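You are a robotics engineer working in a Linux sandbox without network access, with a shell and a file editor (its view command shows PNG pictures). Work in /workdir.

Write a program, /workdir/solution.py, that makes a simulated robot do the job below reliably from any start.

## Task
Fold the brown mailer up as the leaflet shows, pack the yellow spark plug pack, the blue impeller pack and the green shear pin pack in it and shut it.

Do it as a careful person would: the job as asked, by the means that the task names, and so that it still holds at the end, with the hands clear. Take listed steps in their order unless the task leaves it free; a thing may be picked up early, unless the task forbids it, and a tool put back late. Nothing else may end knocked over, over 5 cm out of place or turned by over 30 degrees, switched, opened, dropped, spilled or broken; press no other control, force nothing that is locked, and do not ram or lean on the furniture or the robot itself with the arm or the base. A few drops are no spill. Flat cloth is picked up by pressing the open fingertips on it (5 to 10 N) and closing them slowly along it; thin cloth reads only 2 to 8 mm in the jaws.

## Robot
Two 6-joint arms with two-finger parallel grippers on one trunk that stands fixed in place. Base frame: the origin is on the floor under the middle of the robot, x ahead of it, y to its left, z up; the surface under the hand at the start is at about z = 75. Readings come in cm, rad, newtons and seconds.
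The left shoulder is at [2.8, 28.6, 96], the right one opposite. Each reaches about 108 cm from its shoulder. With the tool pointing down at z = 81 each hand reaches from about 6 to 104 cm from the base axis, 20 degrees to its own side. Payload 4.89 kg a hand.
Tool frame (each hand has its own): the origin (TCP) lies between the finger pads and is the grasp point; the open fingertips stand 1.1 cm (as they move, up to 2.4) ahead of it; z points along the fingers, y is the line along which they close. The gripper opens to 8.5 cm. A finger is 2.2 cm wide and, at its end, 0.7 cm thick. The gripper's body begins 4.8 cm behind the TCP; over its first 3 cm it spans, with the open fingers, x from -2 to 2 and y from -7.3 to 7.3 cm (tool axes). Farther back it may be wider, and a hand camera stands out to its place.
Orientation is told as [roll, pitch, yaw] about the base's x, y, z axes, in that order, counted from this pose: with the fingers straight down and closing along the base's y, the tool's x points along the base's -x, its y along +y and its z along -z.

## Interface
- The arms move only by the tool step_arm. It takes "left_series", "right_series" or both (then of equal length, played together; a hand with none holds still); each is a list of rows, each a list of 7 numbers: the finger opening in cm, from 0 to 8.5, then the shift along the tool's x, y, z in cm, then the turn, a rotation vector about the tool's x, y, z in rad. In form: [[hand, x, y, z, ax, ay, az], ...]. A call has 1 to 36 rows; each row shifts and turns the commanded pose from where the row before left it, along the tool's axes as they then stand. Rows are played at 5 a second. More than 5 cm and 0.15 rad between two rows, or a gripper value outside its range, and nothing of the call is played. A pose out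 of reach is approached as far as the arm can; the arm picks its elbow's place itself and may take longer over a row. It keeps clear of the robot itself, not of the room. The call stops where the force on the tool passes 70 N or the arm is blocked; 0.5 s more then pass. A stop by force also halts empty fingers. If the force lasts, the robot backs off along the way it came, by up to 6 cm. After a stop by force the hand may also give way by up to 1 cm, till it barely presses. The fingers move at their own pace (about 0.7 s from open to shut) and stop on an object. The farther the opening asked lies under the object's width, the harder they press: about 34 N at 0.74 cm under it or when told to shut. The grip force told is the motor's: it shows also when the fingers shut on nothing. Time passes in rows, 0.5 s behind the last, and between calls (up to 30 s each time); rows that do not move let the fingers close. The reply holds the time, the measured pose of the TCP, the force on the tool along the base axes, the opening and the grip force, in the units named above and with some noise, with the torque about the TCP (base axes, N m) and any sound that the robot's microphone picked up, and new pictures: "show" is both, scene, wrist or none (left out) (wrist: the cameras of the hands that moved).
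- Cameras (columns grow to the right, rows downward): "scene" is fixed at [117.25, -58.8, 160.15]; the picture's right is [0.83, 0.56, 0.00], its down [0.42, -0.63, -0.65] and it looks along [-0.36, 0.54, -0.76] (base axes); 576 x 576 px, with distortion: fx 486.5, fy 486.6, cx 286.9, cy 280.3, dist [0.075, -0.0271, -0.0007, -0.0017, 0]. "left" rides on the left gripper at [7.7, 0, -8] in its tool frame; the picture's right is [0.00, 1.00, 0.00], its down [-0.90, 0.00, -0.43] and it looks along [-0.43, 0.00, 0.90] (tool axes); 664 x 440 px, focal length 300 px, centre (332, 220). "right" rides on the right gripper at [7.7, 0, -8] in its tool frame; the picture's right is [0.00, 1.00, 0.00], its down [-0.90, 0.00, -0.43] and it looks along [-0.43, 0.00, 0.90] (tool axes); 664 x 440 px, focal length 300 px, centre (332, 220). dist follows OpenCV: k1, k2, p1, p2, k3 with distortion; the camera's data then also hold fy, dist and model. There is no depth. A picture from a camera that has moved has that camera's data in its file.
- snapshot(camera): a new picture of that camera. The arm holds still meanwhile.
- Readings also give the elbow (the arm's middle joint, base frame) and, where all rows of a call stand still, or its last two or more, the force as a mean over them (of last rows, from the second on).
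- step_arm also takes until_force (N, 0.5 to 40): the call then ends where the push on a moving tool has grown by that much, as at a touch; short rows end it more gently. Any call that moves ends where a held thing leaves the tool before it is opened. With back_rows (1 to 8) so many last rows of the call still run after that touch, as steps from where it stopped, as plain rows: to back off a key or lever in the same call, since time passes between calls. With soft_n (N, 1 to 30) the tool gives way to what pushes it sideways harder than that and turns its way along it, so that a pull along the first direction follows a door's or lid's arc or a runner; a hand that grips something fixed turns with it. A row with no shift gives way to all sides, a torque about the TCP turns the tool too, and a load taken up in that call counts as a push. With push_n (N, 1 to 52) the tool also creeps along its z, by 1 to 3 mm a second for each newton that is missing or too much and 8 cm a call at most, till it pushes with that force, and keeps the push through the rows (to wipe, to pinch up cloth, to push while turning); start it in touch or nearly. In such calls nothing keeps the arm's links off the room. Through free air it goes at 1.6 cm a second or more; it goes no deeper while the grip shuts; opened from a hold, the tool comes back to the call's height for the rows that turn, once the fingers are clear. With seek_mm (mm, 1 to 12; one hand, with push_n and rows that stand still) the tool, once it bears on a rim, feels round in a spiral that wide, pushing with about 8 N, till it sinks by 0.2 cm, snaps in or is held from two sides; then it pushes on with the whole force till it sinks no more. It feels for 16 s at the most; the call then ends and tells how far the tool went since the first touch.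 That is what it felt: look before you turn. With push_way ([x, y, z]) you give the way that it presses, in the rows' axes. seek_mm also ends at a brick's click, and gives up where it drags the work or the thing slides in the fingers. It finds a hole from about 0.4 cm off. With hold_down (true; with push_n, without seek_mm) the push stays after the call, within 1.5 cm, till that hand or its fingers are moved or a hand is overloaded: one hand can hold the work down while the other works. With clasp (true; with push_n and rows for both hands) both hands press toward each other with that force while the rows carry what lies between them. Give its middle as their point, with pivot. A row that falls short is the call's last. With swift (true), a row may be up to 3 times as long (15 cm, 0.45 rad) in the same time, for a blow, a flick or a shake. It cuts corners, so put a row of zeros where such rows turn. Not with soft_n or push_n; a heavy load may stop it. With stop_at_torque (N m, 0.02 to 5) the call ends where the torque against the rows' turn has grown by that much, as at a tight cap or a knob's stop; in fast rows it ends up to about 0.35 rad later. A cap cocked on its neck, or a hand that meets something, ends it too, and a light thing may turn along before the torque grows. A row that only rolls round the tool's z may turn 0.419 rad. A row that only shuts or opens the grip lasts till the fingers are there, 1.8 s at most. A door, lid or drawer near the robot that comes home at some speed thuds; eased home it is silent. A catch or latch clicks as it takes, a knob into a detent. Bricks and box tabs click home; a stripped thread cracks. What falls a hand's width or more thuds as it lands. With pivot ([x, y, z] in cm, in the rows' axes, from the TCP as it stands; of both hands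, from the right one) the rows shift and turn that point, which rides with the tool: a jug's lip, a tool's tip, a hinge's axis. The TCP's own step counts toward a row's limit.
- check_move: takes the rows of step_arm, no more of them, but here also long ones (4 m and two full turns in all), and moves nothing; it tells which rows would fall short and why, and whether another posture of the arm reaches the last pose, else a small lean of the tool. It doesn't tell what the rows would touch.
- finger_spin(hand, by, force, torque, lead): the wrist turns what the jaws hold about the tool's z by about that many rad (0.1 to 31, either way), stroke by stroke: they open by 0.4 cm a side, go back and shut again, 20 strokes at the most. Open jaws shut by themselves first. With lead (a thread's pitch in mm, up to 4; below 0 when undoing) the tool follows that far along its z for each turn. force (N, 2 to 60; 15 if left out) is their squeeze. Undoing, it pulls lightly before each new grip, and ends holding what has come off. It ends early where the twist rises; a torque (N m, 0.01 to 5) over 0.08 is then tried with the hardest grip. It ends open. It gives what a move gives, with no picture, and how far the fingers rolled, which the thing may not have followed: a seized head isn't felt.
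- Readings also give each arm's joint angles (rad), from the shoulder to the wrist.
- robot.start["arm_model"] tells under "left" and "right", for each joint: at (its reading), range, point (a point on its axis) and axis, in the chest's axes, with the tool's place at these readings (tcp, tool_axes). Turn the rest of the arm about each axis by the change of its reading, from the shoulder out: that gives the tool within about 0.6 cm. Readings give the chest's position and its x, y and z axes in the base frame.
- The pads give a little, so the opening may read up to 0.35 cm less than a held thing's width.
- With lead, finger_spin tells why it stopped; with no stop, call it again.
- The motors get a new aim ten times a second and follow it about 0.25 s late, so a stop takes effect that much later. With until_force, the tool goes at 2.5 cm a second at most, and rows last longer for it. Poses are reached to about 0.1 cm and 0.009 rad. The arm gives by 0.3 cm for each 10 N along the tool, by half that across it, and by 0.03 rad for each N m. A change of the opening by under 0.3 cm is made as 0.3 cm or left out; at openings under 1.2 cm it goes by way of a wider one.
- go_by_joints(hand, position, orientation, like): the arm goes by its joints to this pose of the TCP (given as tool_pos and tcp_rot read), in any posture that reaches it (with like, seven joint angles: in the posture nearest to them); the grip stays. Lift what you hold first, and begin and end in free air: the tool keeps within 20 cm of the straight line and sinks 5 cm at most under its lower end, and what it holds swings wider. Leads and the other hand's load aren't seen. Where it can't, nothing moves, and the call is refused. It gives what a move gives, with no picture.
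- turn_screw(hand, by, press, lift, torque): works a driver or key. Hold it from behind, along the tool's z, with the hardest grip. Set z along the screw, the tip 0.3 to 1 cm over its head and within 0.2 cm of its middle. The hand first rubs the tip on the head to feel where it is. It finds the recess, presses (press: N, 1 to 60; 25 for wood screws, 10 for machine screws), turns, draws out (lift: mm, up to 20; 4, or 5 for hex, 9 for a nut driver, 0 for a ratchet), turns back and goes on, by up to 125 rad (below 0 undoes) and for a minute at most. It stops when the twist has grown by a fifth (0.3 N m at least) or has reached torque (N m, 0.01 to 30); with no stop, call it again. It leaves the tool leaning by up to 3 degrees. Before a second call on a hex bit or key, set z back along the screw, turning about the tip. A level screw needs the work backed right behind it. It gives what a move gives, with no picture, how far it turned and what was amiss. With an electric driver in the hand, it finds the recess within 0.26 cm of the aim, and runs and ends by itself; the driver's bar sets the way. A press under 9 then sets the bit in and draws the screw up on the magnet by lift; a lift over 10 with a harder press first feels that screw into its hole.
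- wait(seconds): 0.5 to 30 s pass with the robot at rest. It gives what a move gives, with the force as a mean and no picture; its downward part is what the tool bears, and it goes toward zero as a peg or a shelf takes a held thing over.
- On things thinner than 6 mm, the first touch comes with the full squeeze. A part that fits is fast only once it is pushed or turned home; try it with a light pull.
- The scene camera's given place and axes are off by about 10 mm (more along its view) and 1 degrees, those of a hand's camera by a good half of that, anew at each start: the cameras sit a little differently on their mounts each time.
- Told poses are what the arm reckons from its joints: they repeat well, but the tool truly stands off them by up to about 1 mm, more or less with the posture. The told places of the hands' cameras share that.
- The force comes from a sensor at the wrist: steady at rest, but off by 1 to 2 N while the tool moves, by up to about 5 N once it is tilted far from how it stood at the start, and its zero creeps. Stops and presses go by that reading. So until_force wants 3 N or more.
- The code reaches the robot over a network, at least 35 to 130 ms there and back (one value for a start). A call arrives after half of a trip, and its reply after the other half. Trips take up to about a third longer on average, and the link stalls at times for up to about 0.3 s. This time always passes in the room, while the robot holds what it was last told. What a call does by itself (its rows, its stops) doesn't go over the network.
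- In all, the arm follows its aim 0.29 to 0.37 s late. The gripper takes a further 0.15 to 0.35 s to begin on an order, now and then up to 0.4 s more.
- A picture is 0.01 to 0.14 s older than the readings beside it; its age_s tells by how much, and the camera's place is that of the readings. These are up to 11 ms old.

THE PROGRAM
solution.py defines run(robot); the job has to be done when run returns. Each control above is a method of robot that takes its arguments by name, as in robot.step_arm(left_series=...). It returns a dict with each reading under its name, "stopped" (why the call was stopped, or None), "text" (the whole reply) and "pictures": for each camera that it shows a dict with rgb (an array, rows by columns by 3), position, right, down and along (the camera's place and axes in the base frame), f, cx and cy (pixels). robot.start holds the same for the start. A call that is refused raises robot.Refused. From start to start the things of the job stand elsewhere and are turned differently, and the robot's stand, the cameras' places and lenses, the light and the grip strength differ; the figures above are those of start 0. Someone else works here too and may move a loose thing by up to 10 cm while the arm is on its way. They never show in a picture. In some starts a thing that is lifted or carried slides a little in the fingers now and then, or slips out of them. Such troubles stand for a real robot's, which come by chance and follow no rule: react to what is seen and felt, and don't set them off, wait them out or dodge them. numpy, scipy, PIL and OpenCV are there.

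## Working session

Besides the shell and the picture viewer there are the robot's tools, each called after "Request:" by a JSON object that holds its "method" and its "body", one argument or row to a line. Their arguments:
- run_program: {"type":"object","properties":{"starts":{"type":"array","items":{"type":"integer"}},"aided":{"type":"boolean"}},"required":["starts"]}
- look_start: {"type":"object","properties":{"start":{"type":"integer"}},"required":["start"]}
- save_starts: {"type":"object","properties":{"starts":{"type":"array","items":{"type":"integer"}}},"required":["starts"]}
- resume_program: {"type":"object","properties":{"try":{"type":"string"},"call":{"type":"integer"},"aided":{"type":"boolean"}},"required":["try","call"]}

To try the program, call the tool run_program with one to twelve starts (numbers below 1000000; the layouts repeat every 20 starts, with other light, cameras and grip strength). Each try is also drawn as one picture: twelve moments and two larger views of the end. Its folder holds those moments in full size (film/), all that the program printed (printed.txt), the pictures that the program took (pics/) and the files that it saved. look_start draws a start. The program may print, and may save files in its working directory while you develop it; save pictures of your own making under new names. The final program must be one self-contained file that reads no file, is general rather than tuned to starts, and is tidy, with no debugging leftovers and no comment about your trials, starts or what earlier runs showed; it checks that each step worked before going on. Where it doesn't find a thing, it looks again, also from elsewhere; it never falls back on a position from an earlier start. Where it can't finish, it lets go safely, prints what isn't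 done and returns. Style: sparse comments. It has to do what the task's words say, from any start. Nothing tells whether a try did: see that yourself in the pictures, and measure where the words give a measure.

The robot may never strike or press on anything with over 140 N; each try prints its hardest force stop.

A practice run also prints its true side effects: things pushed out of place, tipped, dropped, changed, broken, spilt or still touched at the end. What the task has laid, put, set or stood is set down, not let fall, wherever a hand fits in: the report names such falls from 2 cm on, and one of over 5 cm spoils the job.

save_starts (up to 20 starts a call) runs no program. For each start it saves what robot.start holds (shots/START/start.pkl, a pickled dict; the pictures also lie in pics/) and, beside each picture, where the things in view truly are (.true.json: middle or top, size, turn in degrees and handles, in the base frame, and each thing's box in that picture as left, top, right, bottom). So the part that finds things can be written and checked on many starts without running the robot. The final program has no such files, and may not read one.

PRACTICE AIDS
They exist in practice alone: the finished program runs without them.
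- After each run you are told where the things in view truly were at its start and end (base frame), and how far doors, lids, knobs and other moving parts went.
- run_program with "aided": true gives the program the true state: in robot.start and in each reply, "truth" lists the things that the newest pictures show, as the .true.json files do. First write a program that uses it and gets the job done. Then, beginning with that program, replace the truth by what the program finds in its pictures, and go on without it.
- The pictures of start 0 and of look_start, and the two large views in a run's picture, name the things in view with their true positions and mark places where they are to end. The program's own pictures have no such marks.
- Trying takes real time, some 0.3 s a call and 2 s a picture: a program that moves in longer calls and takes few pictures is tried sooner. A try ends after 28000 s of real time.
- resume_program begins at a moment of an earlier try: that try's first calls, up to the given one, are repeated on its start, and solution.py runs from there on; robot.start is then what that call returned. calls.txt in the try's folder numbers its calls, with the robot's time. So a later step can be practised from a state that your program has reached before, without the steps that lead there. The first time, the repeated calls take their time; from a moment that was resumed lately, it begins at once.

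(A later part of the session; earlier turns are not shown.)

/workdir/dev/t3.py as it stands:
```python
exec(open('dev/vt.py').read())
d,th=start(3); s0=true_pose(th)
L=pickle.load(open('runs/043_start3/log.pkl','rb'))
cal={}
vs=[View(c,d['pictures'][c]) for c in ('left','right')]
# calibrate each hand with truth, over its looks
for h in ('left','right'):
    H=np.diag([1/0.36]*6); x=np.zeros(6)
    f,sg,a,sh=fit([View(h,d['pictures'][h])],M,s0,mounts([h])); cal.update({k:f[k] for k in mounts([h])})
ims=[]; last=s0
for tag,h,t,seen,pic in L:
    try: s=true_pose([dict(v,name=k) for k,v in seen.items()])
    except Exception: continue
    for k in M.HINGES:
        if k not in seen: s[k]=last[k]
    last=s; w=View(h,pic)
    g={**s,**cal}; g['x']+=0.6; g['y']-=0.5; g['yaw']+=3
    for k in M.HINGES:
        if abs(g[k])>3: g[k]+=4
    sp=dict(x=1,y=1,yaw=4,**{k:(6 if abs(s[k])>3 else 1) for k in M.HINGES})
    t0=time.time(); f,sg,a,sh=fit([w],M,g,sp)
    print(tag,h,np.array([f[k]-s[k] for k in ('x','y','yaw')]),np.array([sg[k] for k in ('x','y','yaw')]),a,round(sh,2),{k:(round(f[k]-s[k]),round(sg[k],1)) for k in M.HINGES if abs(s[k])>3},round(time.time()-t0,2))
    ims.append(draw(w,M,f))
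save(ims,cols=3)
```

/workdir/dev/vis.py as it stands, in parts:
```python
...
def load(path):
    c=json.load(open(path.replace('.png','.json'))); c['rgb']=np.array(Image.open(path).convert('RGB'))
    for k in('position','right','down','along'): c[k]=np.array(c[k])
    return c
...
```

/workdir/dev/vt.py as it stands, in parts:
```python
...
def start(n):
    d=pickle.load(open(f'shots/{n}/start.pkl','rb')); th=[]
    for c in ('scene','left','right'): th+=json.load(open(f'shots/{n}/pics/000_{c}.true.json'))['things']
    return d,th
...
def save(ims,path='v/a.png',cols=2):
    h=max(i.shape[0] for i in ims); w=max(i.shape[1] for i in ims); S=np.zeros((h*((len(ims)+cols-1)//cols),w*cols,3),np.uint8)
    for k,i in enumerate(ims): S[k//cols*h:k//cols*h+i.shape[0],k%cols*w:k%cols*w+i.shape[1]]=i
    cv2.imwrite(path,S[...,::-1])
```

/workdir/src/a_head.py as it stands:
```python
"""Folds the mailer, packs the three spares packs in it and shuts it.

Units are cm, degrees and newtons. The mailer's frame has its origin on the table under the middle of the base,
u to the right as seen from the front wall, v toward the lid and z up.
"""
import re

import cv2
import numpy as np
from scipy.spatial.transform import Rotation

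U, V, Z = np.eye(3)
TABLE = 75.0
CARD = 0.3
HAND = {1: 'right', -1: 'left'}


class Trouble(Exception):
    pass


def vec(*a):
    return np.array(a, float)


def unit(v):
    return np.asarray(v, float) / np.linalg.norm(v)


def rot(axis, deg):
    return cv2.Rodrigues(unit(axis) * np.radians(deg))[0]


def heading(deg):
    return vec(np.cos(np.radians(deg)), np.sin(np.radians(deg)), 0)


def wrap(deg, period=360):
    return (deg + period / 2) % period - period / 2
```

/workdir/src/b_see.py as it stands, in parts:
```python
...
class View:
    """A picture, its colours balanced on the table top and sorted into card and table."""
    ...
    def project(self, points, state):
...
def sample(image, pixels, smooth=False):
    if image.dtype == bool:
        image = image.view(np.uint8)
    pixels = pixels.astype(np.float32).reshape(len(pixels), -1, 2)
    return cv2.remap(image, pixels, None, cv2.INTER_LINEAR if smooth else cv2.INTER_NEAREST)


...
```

View /workdir/v/a.png

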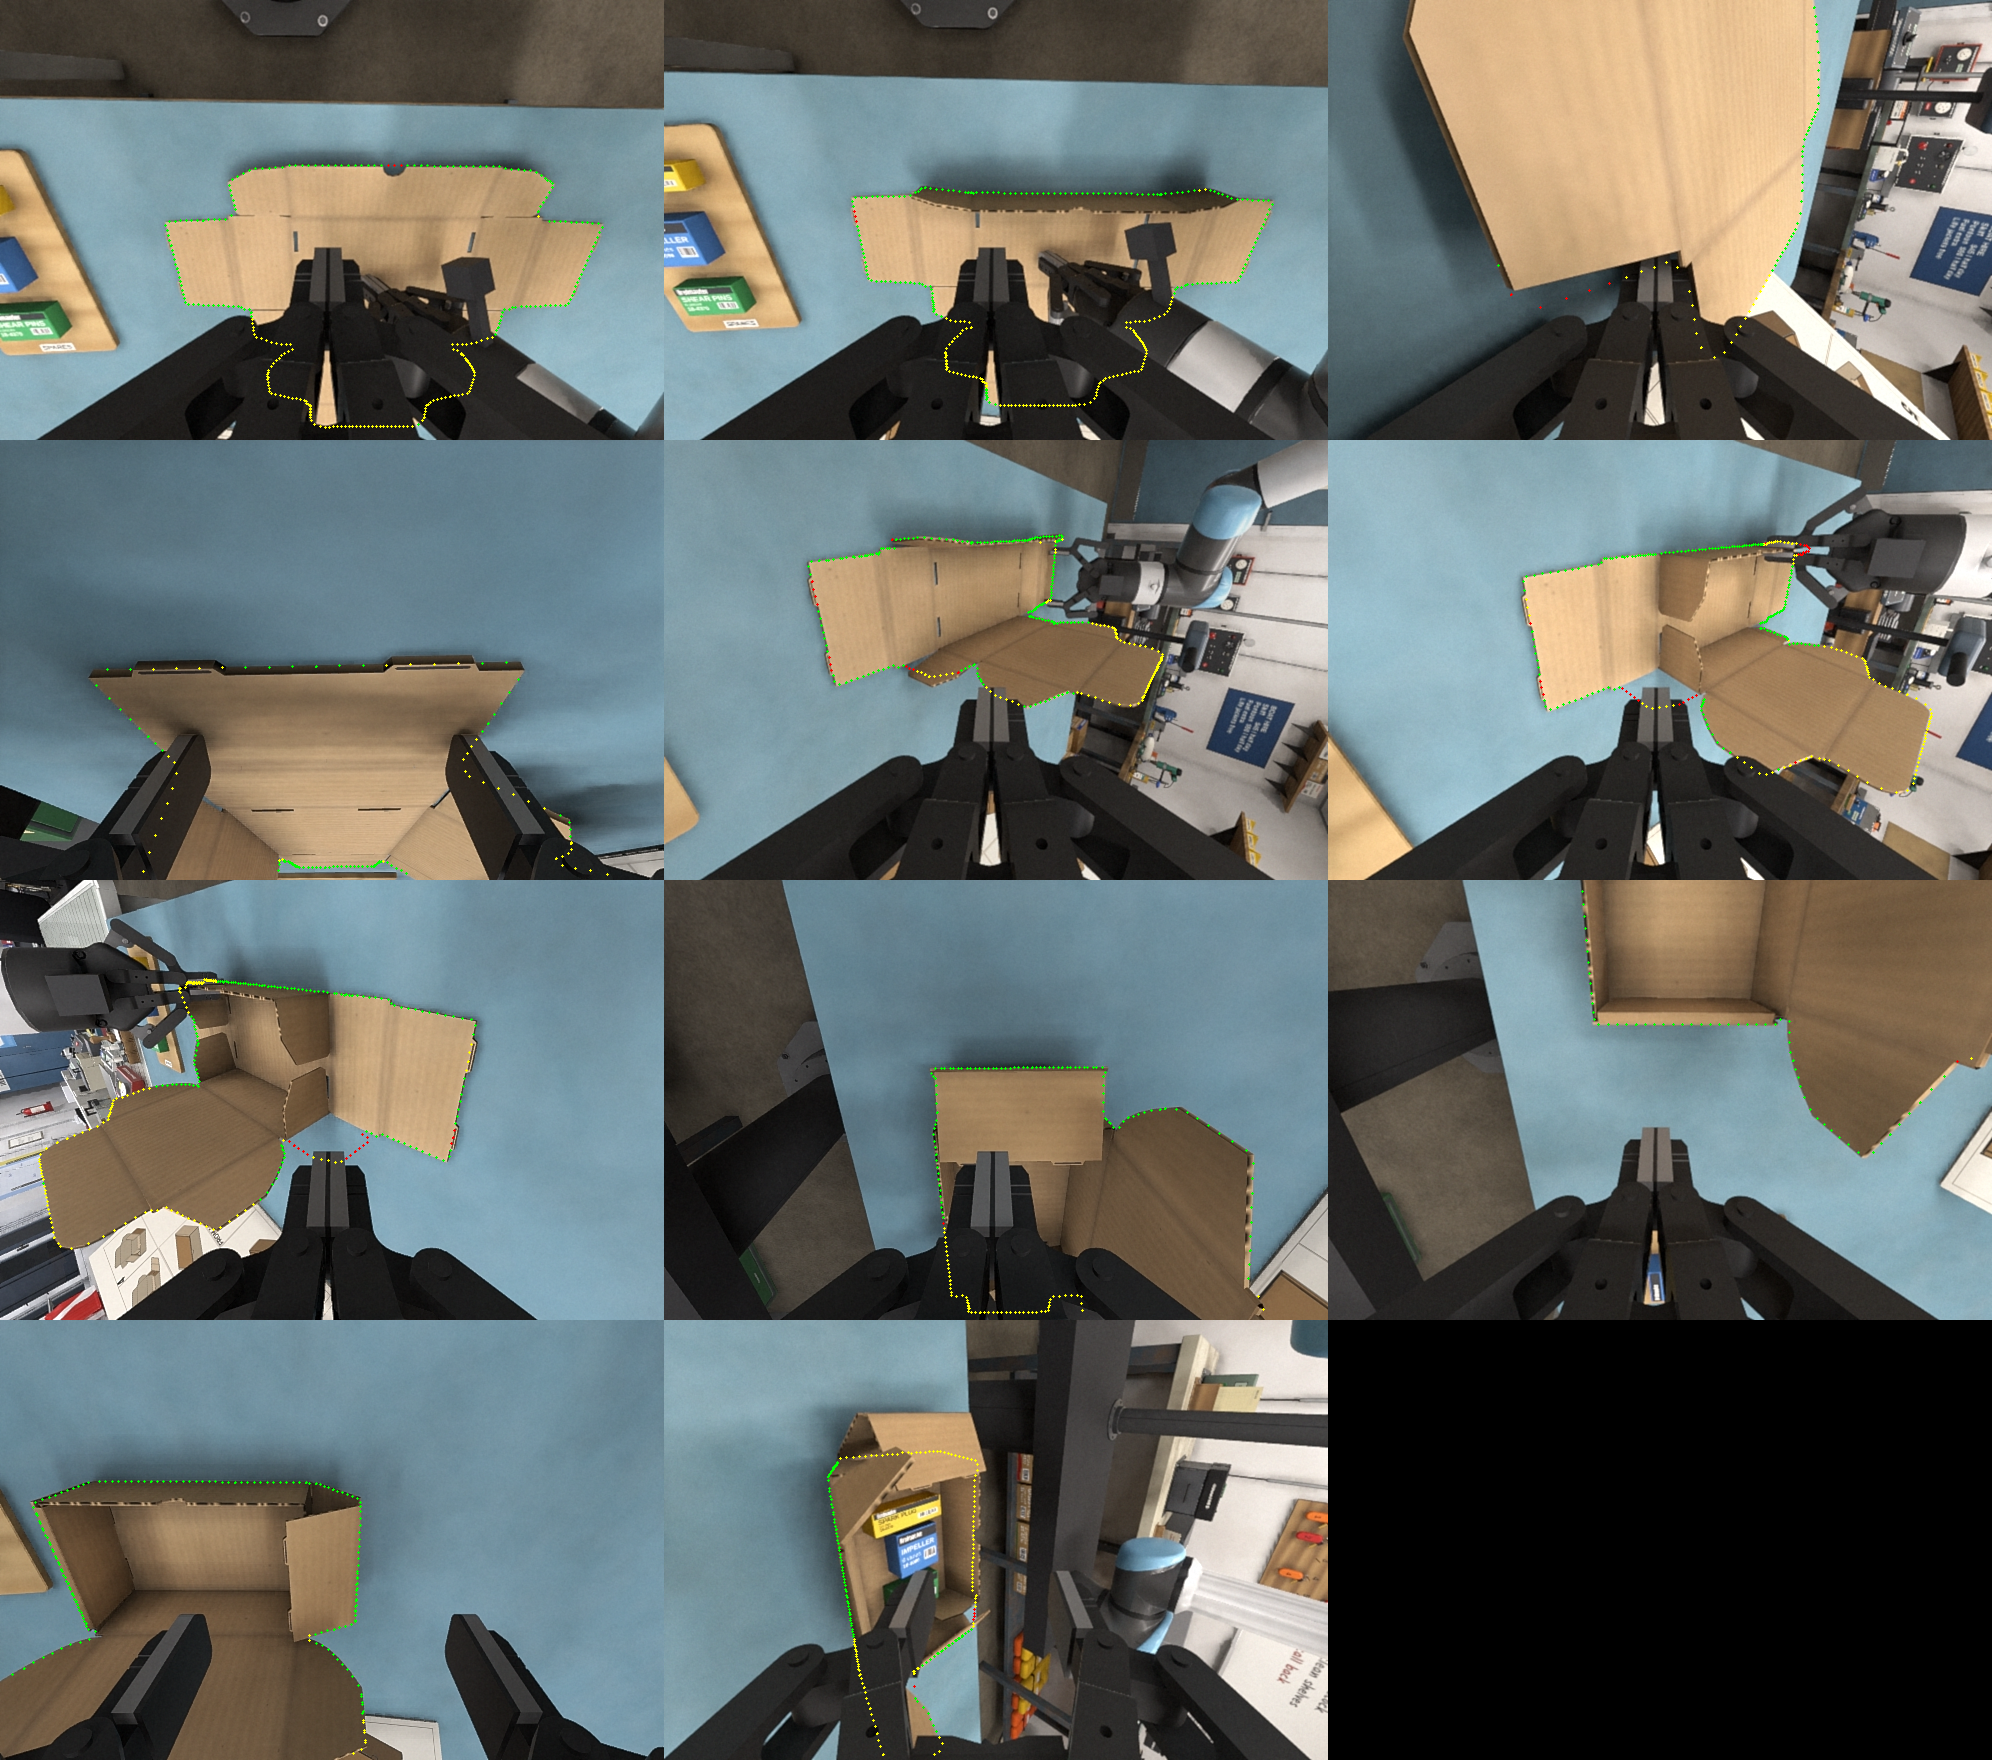

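```bash
cd /workdir
cat > dev/t4.py <<'E'
exec(open('dev/vt.py').read())
ims=[]
for n in (8,14,17,3):
    d,th=start(n); w=View('right',d['pictures']['right'])
    b=[t for t in th if t['name']=='spares board'][0]; p=w.project(np.array([b['centre']]),{})[0].astype(int)
    x0=max(0,p[0]-110); y0=max(0,p[1]-110)
    ims.append(cv2.resize(w.lens['rgb'][y0:y0+220,x0:x0+220],None,fx=2.2,fy=2.2,interpolation=cv2.INTER_CUBIC))
    for t in th:
        if 'pack' in t['name'] or t['name']=='spares board':
            c=np.array(t['centre'])+Z*t['size'][2]/2; a=heading(t['yaw']); q=w.project(np.array([c+a*k*t['size'][0] for k in np.linspace(-.45,.45,9)]),{})
            if t is th[0] or True: print(n,t['name'][:6],np.median(sample(w.red,q,True)).round(2),np.median(sample(w.blue,q,True)).round(2),np.median(sample(w.light,q,True)).round(),end=' | ')
    print()
for f in ('134','143','151','155'):
    ims.append(cv2.resize(vis.load(f'runs/043_start3/pics/{f}_right.png')['rgb'][:,112:552],None,fx=1.1,fy=1.1))
save(ims,cols=4)
E
python dev/t4.py | cut -c1-200
```

```text
8 yellow 0.19 -1.09 167.0 | 8 blue i -0.25 0.27 131.0 | 8 green  -0.3 -0.29 159.0 | 8 spares 0.2 -0.37 112.0 | 8 yellow 0.19 -1.09 167.0 | 8 blue i -0.25 0.27 131.0 | 8 green  -0.3 -0.29 159.0 | 8 spa
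14 yellow 0.15 -1.08 196.0 | 14 blue i -0.16 0.2 172.0 | 14 green  -0.3 -0.27 172.0 | 14 spares 0.19 -0.33 110.0 | 14 yellow 0.15 -1.08 196.0 | 14 blue i -0.16 0.2 172.0 | 14 green  -0.3 -0.27 172.0 |
17 yellow 0.19 -0.98 178.0 | 17 blue i -0.16 0.18 171.0 | 17 green  -0.12 -0.18 215.0 | 17 spares 0.19 -0.33 158.0 | 17 yellow 0.19 -0.98 178.0 | 17 blue i -0.16 0.18 171.0 | 17 green  -0.12 -0.18 215
3 yellow 0.0 0.0 0.0 | 3 blue i 0.0 0.0 0.0 | 3 green  -0.46 -0.35 191.0 | 3 spares 0.0 0.0 0.0 | 3 yellow 0.0 0.0 0.0 | 3 blue i 0.0 0.0 0.0 | 3 green  -0.46 -0.35 191.0 | 3 spares 0.0 0.0 0.0 | 3 ye
```

View /workdir/v/a.png

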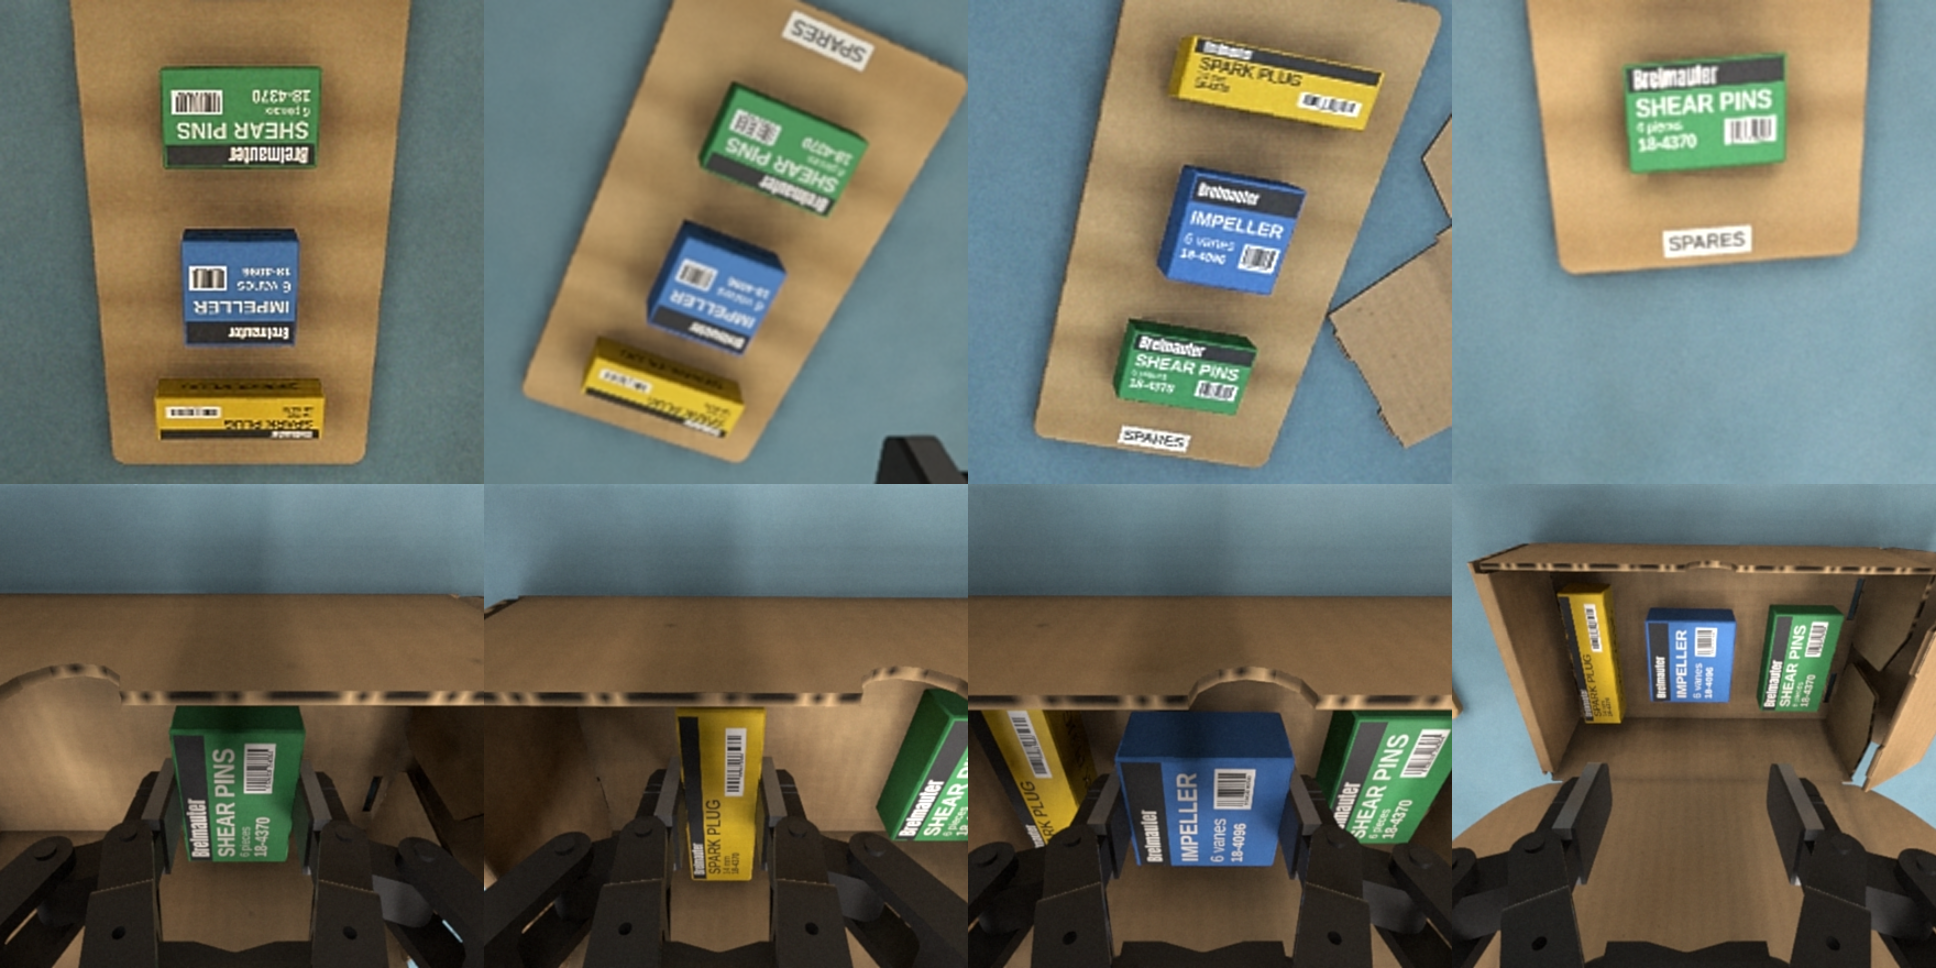

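```bash
cd /workdir; for r in 038 039; do echo == $r; grep -E "picked|over |down |pushed t|packed|pack'|stopped|text" runs/${r}_start2/printed.txt | sed -E 's/\| .*\|/|/' | cut -c1-220 | head -30; ls runs/${r}_start2/pics/*.png | tr '\n' ' ' | sed 's/runs[^ ]*pics\///g'; done; python - <<'E'
import json,glob
for n in range(20):
    th={}
    for f in glob.glob(f'/workdir/shots/{n}/pics/*.true.json'):
        for t in json.load(open(f))['things']: th[t['name']]=t
    m=th['brown mailer']; b=th.get('spares board',{}); l=th.get('mailer leaflet',{})
    print(n,m['centre'][:2],m['yaw'],'board',b.get('centre',[0,0])[:2],b.get('yaw'),'leaf',l.get('centre'),l.get('yaw'),l.get('size'))
E
```

```text
== 038
picked t=260 r tip[37.19 -1.76  1.6 ] F[-0.9   0.21  0.1 ] g4.19 | [46.13 19.97] -89.6
  stopped: stopped in row 5 (right hand): the held thing left the tool; the commanded pose is now the measured one
over t=267 r tip[-2.98  0.38  1.85] F[ 0.3  0.6 -0.2] g3.41 | [46.13 19.97] -89.6
  text: ['the right forearm leant on something, up to 10 N']
down t=268 r tip[-2.96  0.38  0.5 ] F[-0.1  0.2  0. ] g3.41 | [46.13 19.97] -89.6
pushed t=274 r tip[-2.91  0.33  0.99] F[ 0.1  0.7 -0.3] g0.0 | [46.13 19.97] -89.6
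packed t=277 r tip[22.13 -2.35 14.05] F[-0.2  0.4 -0.3] g0.0 | [46.4  20.11] -89.4
{'green shear pin pack': array([37.19, -2.17,  1.9 ]), 'yellow spark plug pack': array([37.74, 12.72,  2.1 ]), 'blue impeller pack': array([37.57,  5.73,  2.2 ])}
picked t=284 r tip[37.74 12.71  1.58] F[0.2 0.2 0.1] g2.6 | [46.4  20.11] -89.4
over t=289 r tip[3.84 0.35 1.98] F[-0.4  0.2 -0.4] g2.6 | [46.4  20.11] -89.4
down t=291 r tip[3.83 0.36 1.69] F[-0.3  0.   0.4] g2.6 | [46.4  20.11] -89.4
pushed t=296 r tip[4.49 0.3  1.02] F[-0.69  0.81 -0.1 ] g0.0 | [46.4  20.11] -89.4
packed t=299 r tip[21.88 -1.41 14.02] F[-0.5  0.3 -0.1] g0.0 | [45.95 20.07] -90.0
{'green shear pin pack': array([37.17, -1.35,  1.9 ]), 'yellow spark plug pack': array([ 6.47, -1.35,  1.5 ]), 'blue impeller pack': array([37.47,  6.55,  2.2 ])}
picked t=305 r tip[37.44  6.55  1.64] F[-0.7  0.1  0.3] g5.33 | [45.95 20.07] -90.0
over t=311 r tip[0.76 0.33 1.95] F[-0.3 -0.1  0.1] g5.33 | [45.95 20.07] -90.0
down t=313 r tip[0.76 0.34 1.48] F[ 0.  -0.1  1.3] g5.33 | [45.95 20.07] -90.0
packed t=316 r tip[ 0.78  0.27 13.61] F[-0.2  0.3 -0.3] g6.11 | [45.95 20.07] -90.0
{'green shear pin pack': array([37.17, -1.35,  1.9 ]), 'yellow spark plug pack': array([ 6.47, -1.35,  1.5 ]), 'blue impeller pack': array([0.77, 0.35, 1.6 ])}
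  text: ["left hand out of reach, approached as far as the arm can: row 7 (row 7: the arm would meet the robot's body; short by 0.9 cm and 0.087 rad)"]
  text: ["left hand out of reach, approached as far as the arm can: row 1 (row 1: the arm would meet the robot's body; short by 0.2 cm and 0.07 rad)"]
  text: ["left hand out of reach, approached as far as the arm can: row 1 (row 1: the arm would meet the robot's body; short by 3.5 cm and 0.0 rad)"]
  stopped: stopped in row 5 (left hand): the held thing left the tool; the commanded pose is now the measured one
137_left.png 141_right.png 142_right.png 147_right.png 151_right.png 156_right.png 159_right.png 163_right.png 167_left.png 167_right.png 167_scene.png 168_left.png 168_right.png 168_scene.png 169_left.png 169_right.png 169_scene.png 171_left.png 171_right.png 171_scene.png 172_left.png 172_right.png 172_scene.png 173_left.png 173_right.png 173_scene.png == 039
138_left.png 0 [89.5, -18.2] 90.0 board [0, 0] None leaf [45.4, -19.7, 88.3] 86.0 [42.0, 19.3, 26.5]
1 [53.2, 9.5] -122.0 board [49.3, -24.1] -91.0 leaf None None None
2 [46.3, 17.7] -74.0 board [51.0, -17.3] -91.0 leaf [91.1, 19.5, 88.3] -93.0 [42.0, 19.3, 26.5]
3 [52.9, 18.7] -90.0 board [53.4, -23.1] 94.0 leaf None None None
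4 [47.2, 10.4] -117.0 board [50.6, -21.7] -90.0 leaf None None None
5 [53.8, 8.4] -66.0 board [59.9, -24.1] -91.0 leaf None None None
6 [57.8, 31.9] -64.0 board [57.9, -0.5] 81.0 leaf None None None
7 [47.7, 26.1] -92.0 board [45.8, -8.1] -86.0 leaf [89.5, 31.8, 88.3] -89.0 [42.0, 19.3, 26.5]
8 [52.8, 30.9] -103.0 board [56.5, -8.4] -90.0 leaf None None None
9 [45.9, 22.9] -77.0 board [48.4, -10.6] 88.0 leaf [89.6, 26.5, 88.3] -91.0 [42.0, 19.3, 26.5]
10 [51.6, 18.5] -94.0 board [57.7, -22.5] -89.0 leaf None None None
11 [50.6, 16.4] -108.0 board [53.8, -23.6] 89.0 leaf None None None
12 [51.5, 23.4] -44.0 board [44.7, -10.1] 95.0 leaf None None None
13 [52.8, 14.6] -63.0 board [62.7, -16.9] -89.0 leaf None None None
14 [53.4, 14.7] -69.0 board [59.9, -24.3] -112.0 leaf None None None
15 [51.5, 4.6] -127.0 board [49.9, -29.9] -91.0 leaf [91.4, 12.4, 88.3] -90.0 [42.0, 19.3, 26.5]
16 [53.3, 10.0] -65.0 board [56.5, -23.8] -89.0 leaf None None None
17 [54.2, 7.0] -53.0 board [60.0, -22.6] 81.0 leaf None None None
18 [48.0, 20.0] -105.0 board [50.2, -14.2] -69.0 leaf None None None
19 [46.5, 17.9] -52.0 board [54.6, -17.1] 57.0 leaf None None None
```

View /workdir/v/top.png

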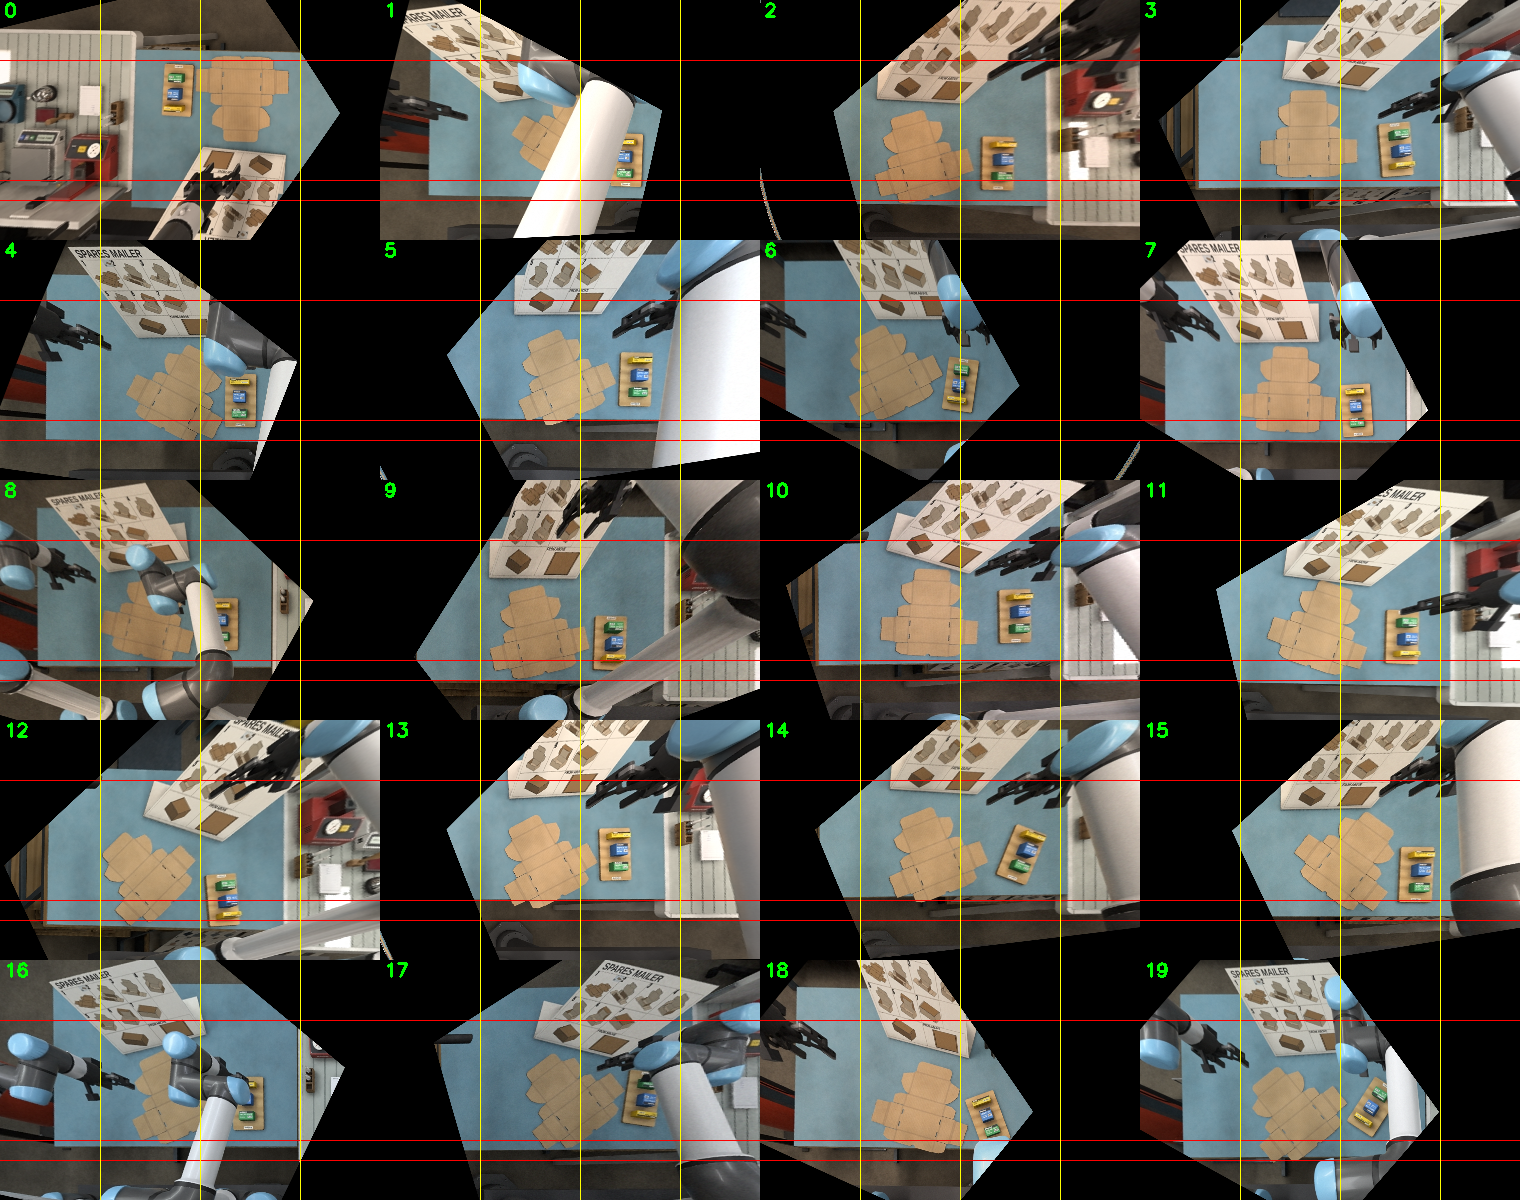

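```bash
cd /workdir; tail -22 runs/043_start3/printed.txt | sed -E 's/\| .*\|/|/' | cut -c1-330; echo; tail -14 runs/038_start2/printed.txt | sed -E 's/\| .*\|/|/' | cut -c1-330; grep -h "stopped:" runs/*/printed.txt | sed -E 's/[0-9.]+/N/g' | sort | uniq -c | sort -rn | head; grep -h "text:" runs/*/printed.txt | sed -E 's/[0-9.]+/N/g' | cut -c1-250 | sort | uniq -c | sort -rn | head -30
```

```text
down t=317 r tip[0.85 0.33 0.86] F[-0.1  0.1  0.9] g5.32 | [59.7   4.07] -89.4
packed t=320 r tip[ 0.85  0.29 13.09] F[-0.1  0.  -0.5] g6.16 | [59.72  4.08] -89.4
{'green shear pin pack': array([-6.21,  0.54,  1.3 ]), 'yellow spark plug pack': array([7.09, 0.4 , 1.5 ]), 'blue impeller pack': array([0.88, 0.17, 1.6 ])}
wings t=330 l tip[-12.44   6.06  14.03] F[-0.01 -0.6   0.  ] g0.32 | [59.72  4.08] -89.4
wings t=330 r tip[12.5   6.19 14.11] F[ 0.6  -0.01  0.9 ] g0.28 | [59.72  4.08] -89.4
bent t=333 l tip[-8.81  2.75 14.05] F[-2.1  -0.28  0.2 ] g0.32 | [59.72  4.08] -89.4
bent t=333 r tip[ 8.91  2.84 14.12] F[ 1.7  -0.42  0.  ] g0.32 | [59.72  4.08] -89.4
in t=340 l tip[-8.79 -2.25  8.67] F[ 2.93  3.17 23.1 ] g0.38 | [59.72  4.08] -89.4
in t=340 r tip[ 8.87 -2.14  8.73] F[-2.5  -0.37 22.9 ] g0.38 | [59.72  4.08] -89.4
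off t=344 l tip[-9.07 -5.63 12.37] F[ 0.1 -0.1 -1. ] g1.99 | [59.72  4.08] -89.4
away t=347 r tip[24.47 -0.09 23.92] F[0. 0. 0.] g1.99 | [54.6   4.37] -91.1
at flap t=352 r tip[ 6.5   2.66 21.1 ] F[0.49 0.51 1.  ] g3.46 | [54.6   4.37] -91.1
flap bent t=359 r tip[ 6.4   0.34 17.07] F[-0.42  0.99  1.  ] g0.0 | [54.6   4.37] -91.1
flap off t=368 r tip[16.1  -3.95 23.88] F[-0.11  0.3  -0.3 ] g5.98 | [54.6   4.36] -91.1
  text: ['right hand out of reach, approached as far as the arm can: row 6 (row 6: joint 3 at its end (1 is at the shoulder); short by 0.3 cm and 0.017 rad)']
straddled t=370 r tip[ 2.47  6.69 21.79] F[1.21 4.63 7.3 ] g6.33 | [54.6   4.36] -91.1
entered t=372 r tip[ 2.55  4.04 21.43] F[0.98 1.22 0.5 ] g4.3 | [54.6   4.36] -91.1
  text: ['right hand out of reach, approached as far as the arm can: row 3 (row 3: joint 3 at its end (1 is at the shoulder); short by 0.2 cm and 0.052 rad)']
shut t=373 r tip[ 2.52  4.27 22.31] F[1.95 2.44 3.9 ] g5.0 | [54.6   4.36] -91.1
  text: ['right hand out of reach, approached as far as the arm can: row 1 (row 1: joint 3 at its end (1 is at the shoulder); short by 3.3 cm and 0.0 rad)']
off t=377 r tip[ 8.03 10.95 22.33] F[0.86 3.44 5.5 ] g5.0 | [48.13 10.17] -92.3
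look end t=388 r tip[ 8.05 10.94 22.32] F[1.37 3.26 5.  ] g5.0 | [48.13 10.17] -92.3

packed t=316 r tip[ 0.78  0.27 13.61] F[-0.2  0.3 -0.3] g6.11 | [45.95 20.07] -90.0
{'green shear pin pack': array([37.17, -1.35,  1.9 ]), 'yellow spark plug pack': array([ 6.47, -1.35,  1.5 ]), 'blue impeller pack': array([0.77, 0.35, 1.6 ])}
wings t=326 l tip[-12.48   6.11  14.04] F[0.7 0.7 0.9] g0.28 | [45.95 20.07] -90.0
wings t=326 r tip[12.5   6.11 14.2 ] F[-0.1  0.3  0.4] g0.28 | [45.95 20.07] -90.0
bent t=329 l tip[-8.9   2.79 14.03] F[-1.8  0.4 -0.2] g0.28 | [45.95 20.07] -90.0
bent t=329 r tip[ 8.89  2.83 14.2 ] F[ 1.8  0.2 -0.4] g0.28 | [45.95 20.07] -90.0
  text: ["left hand out of reach, approached as far as the arm can: row 7 (row 7: the arm would meet the robot's body; short by 0.9 cm and 0.087 rad)"]
in t=331 l tip[-8.85 -1.13 10.59] F[-1.7 -0.6 -1.1] g0.31 | [45.95 20.07] -90.0
in t=331 r tip[ 8.92 -1.39 10.29] F[-2.5 -0.3  5.7] g0.28 | [45.95 20.07] -90.0
  text: ["left hand out of reach, approached as far as the arm can: row 1 (row 1: the arm would meet the robot's body; short by 0.2 cm and 0.07 rad)"]
  text: ["left hand out of reach, approached as far as the arm can: row 1 (row 1: the arm would meet the robot's body; short by 3.5 cm and 0.0 rad)"]
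off t=334 l tip[-8.9  -1.16 10.59] F[-2.8 -0.7 -1.3] g2.01 | [45.95 20.07] -90.0
  stopped: stopped in row 5 (left hand): the held thing left the tool; the commanded pose is now the measured one
away t=338 r tip[ 9.43  5.79 24.01] F[-0.66 -0.28 -1.7 ] g0.31 | [48.14  3.47] -169.4
      8   stopped: stopped in row N (left hand): the force on the tool passed its limit at N N (the readings are from after the stop); the commanded pose is now the measured one
      6   stopped: stopped in row N (right hand): the held thing left the tool; the commanded pose is now the measured one
      6   stopped: stopped in row N (right hand): the force on the tool changed by as much as was asked; the commanded pose now lies on the row's line, as far along as t
      5   stopped: stopped in row N (right hand): the force on the tool changed by as much as was asked; the commanded pose now lies on the row's line, as far along as 
      3   stopped: stopped in row N (left hand): the held thing left the tool; the commanded pose is now the measured one
      1   stopped: stopped in row N (right hand): the force on the tool passed its limit at N N (the readings are from after the stop); the commanded pose is now the measured one
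      1   stopped: stopped in row N (right hand): the force on the tool changed by as much as was asked; the commanded pose now lies on the row's line, as far along as the tool got
      1   stopped: stopped in row N (left hand): the force on the tool changed by as much as was asked; the commanded pose now lies on the row's line, as far along as the tool got
     11   text: ["left joints allow a turn about the tool's z of: [N, -N]"]
      9   text: ['stops so far: N, the hardest at N N']
      9   text: ["right joints allow a turn about the tool's z of: [N, -N]"]
      4   text: ['heard: click, click']
      4   text: ["left hand out of reach, approached as far as the arm can: row N (row N: the arm would meet the robot's body; short by N cm and N rad)"]
      3   text: ['right hand out of reach, approached as far as the arm can: row N (row N: joint N at its end (N is at the shoulder); short by N cm and N rad)']
      1   text: ['the right forearm leant on something, up to N N']
      1   text: ['left hand out of reach, approached as far as the arm can: row N (row N: the arm would meet the other arm; short by N cm and N rad)']
      1   text: ["right joints allow a turn about the tool's z of: [N, -N]", "stopped in row N (right hand): the force on the tool changed by as much as was asked; the commanded pose now lies on the row's line, as far along as the tool got"]
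      1   text: ["left joints allow a turn about the tool's z of: [N, -N]", "stopped in row N (left hand): the force on the tool changed by as much as was asked; the commanded pose now lies on the row's line, as far along as the tool got"]
```

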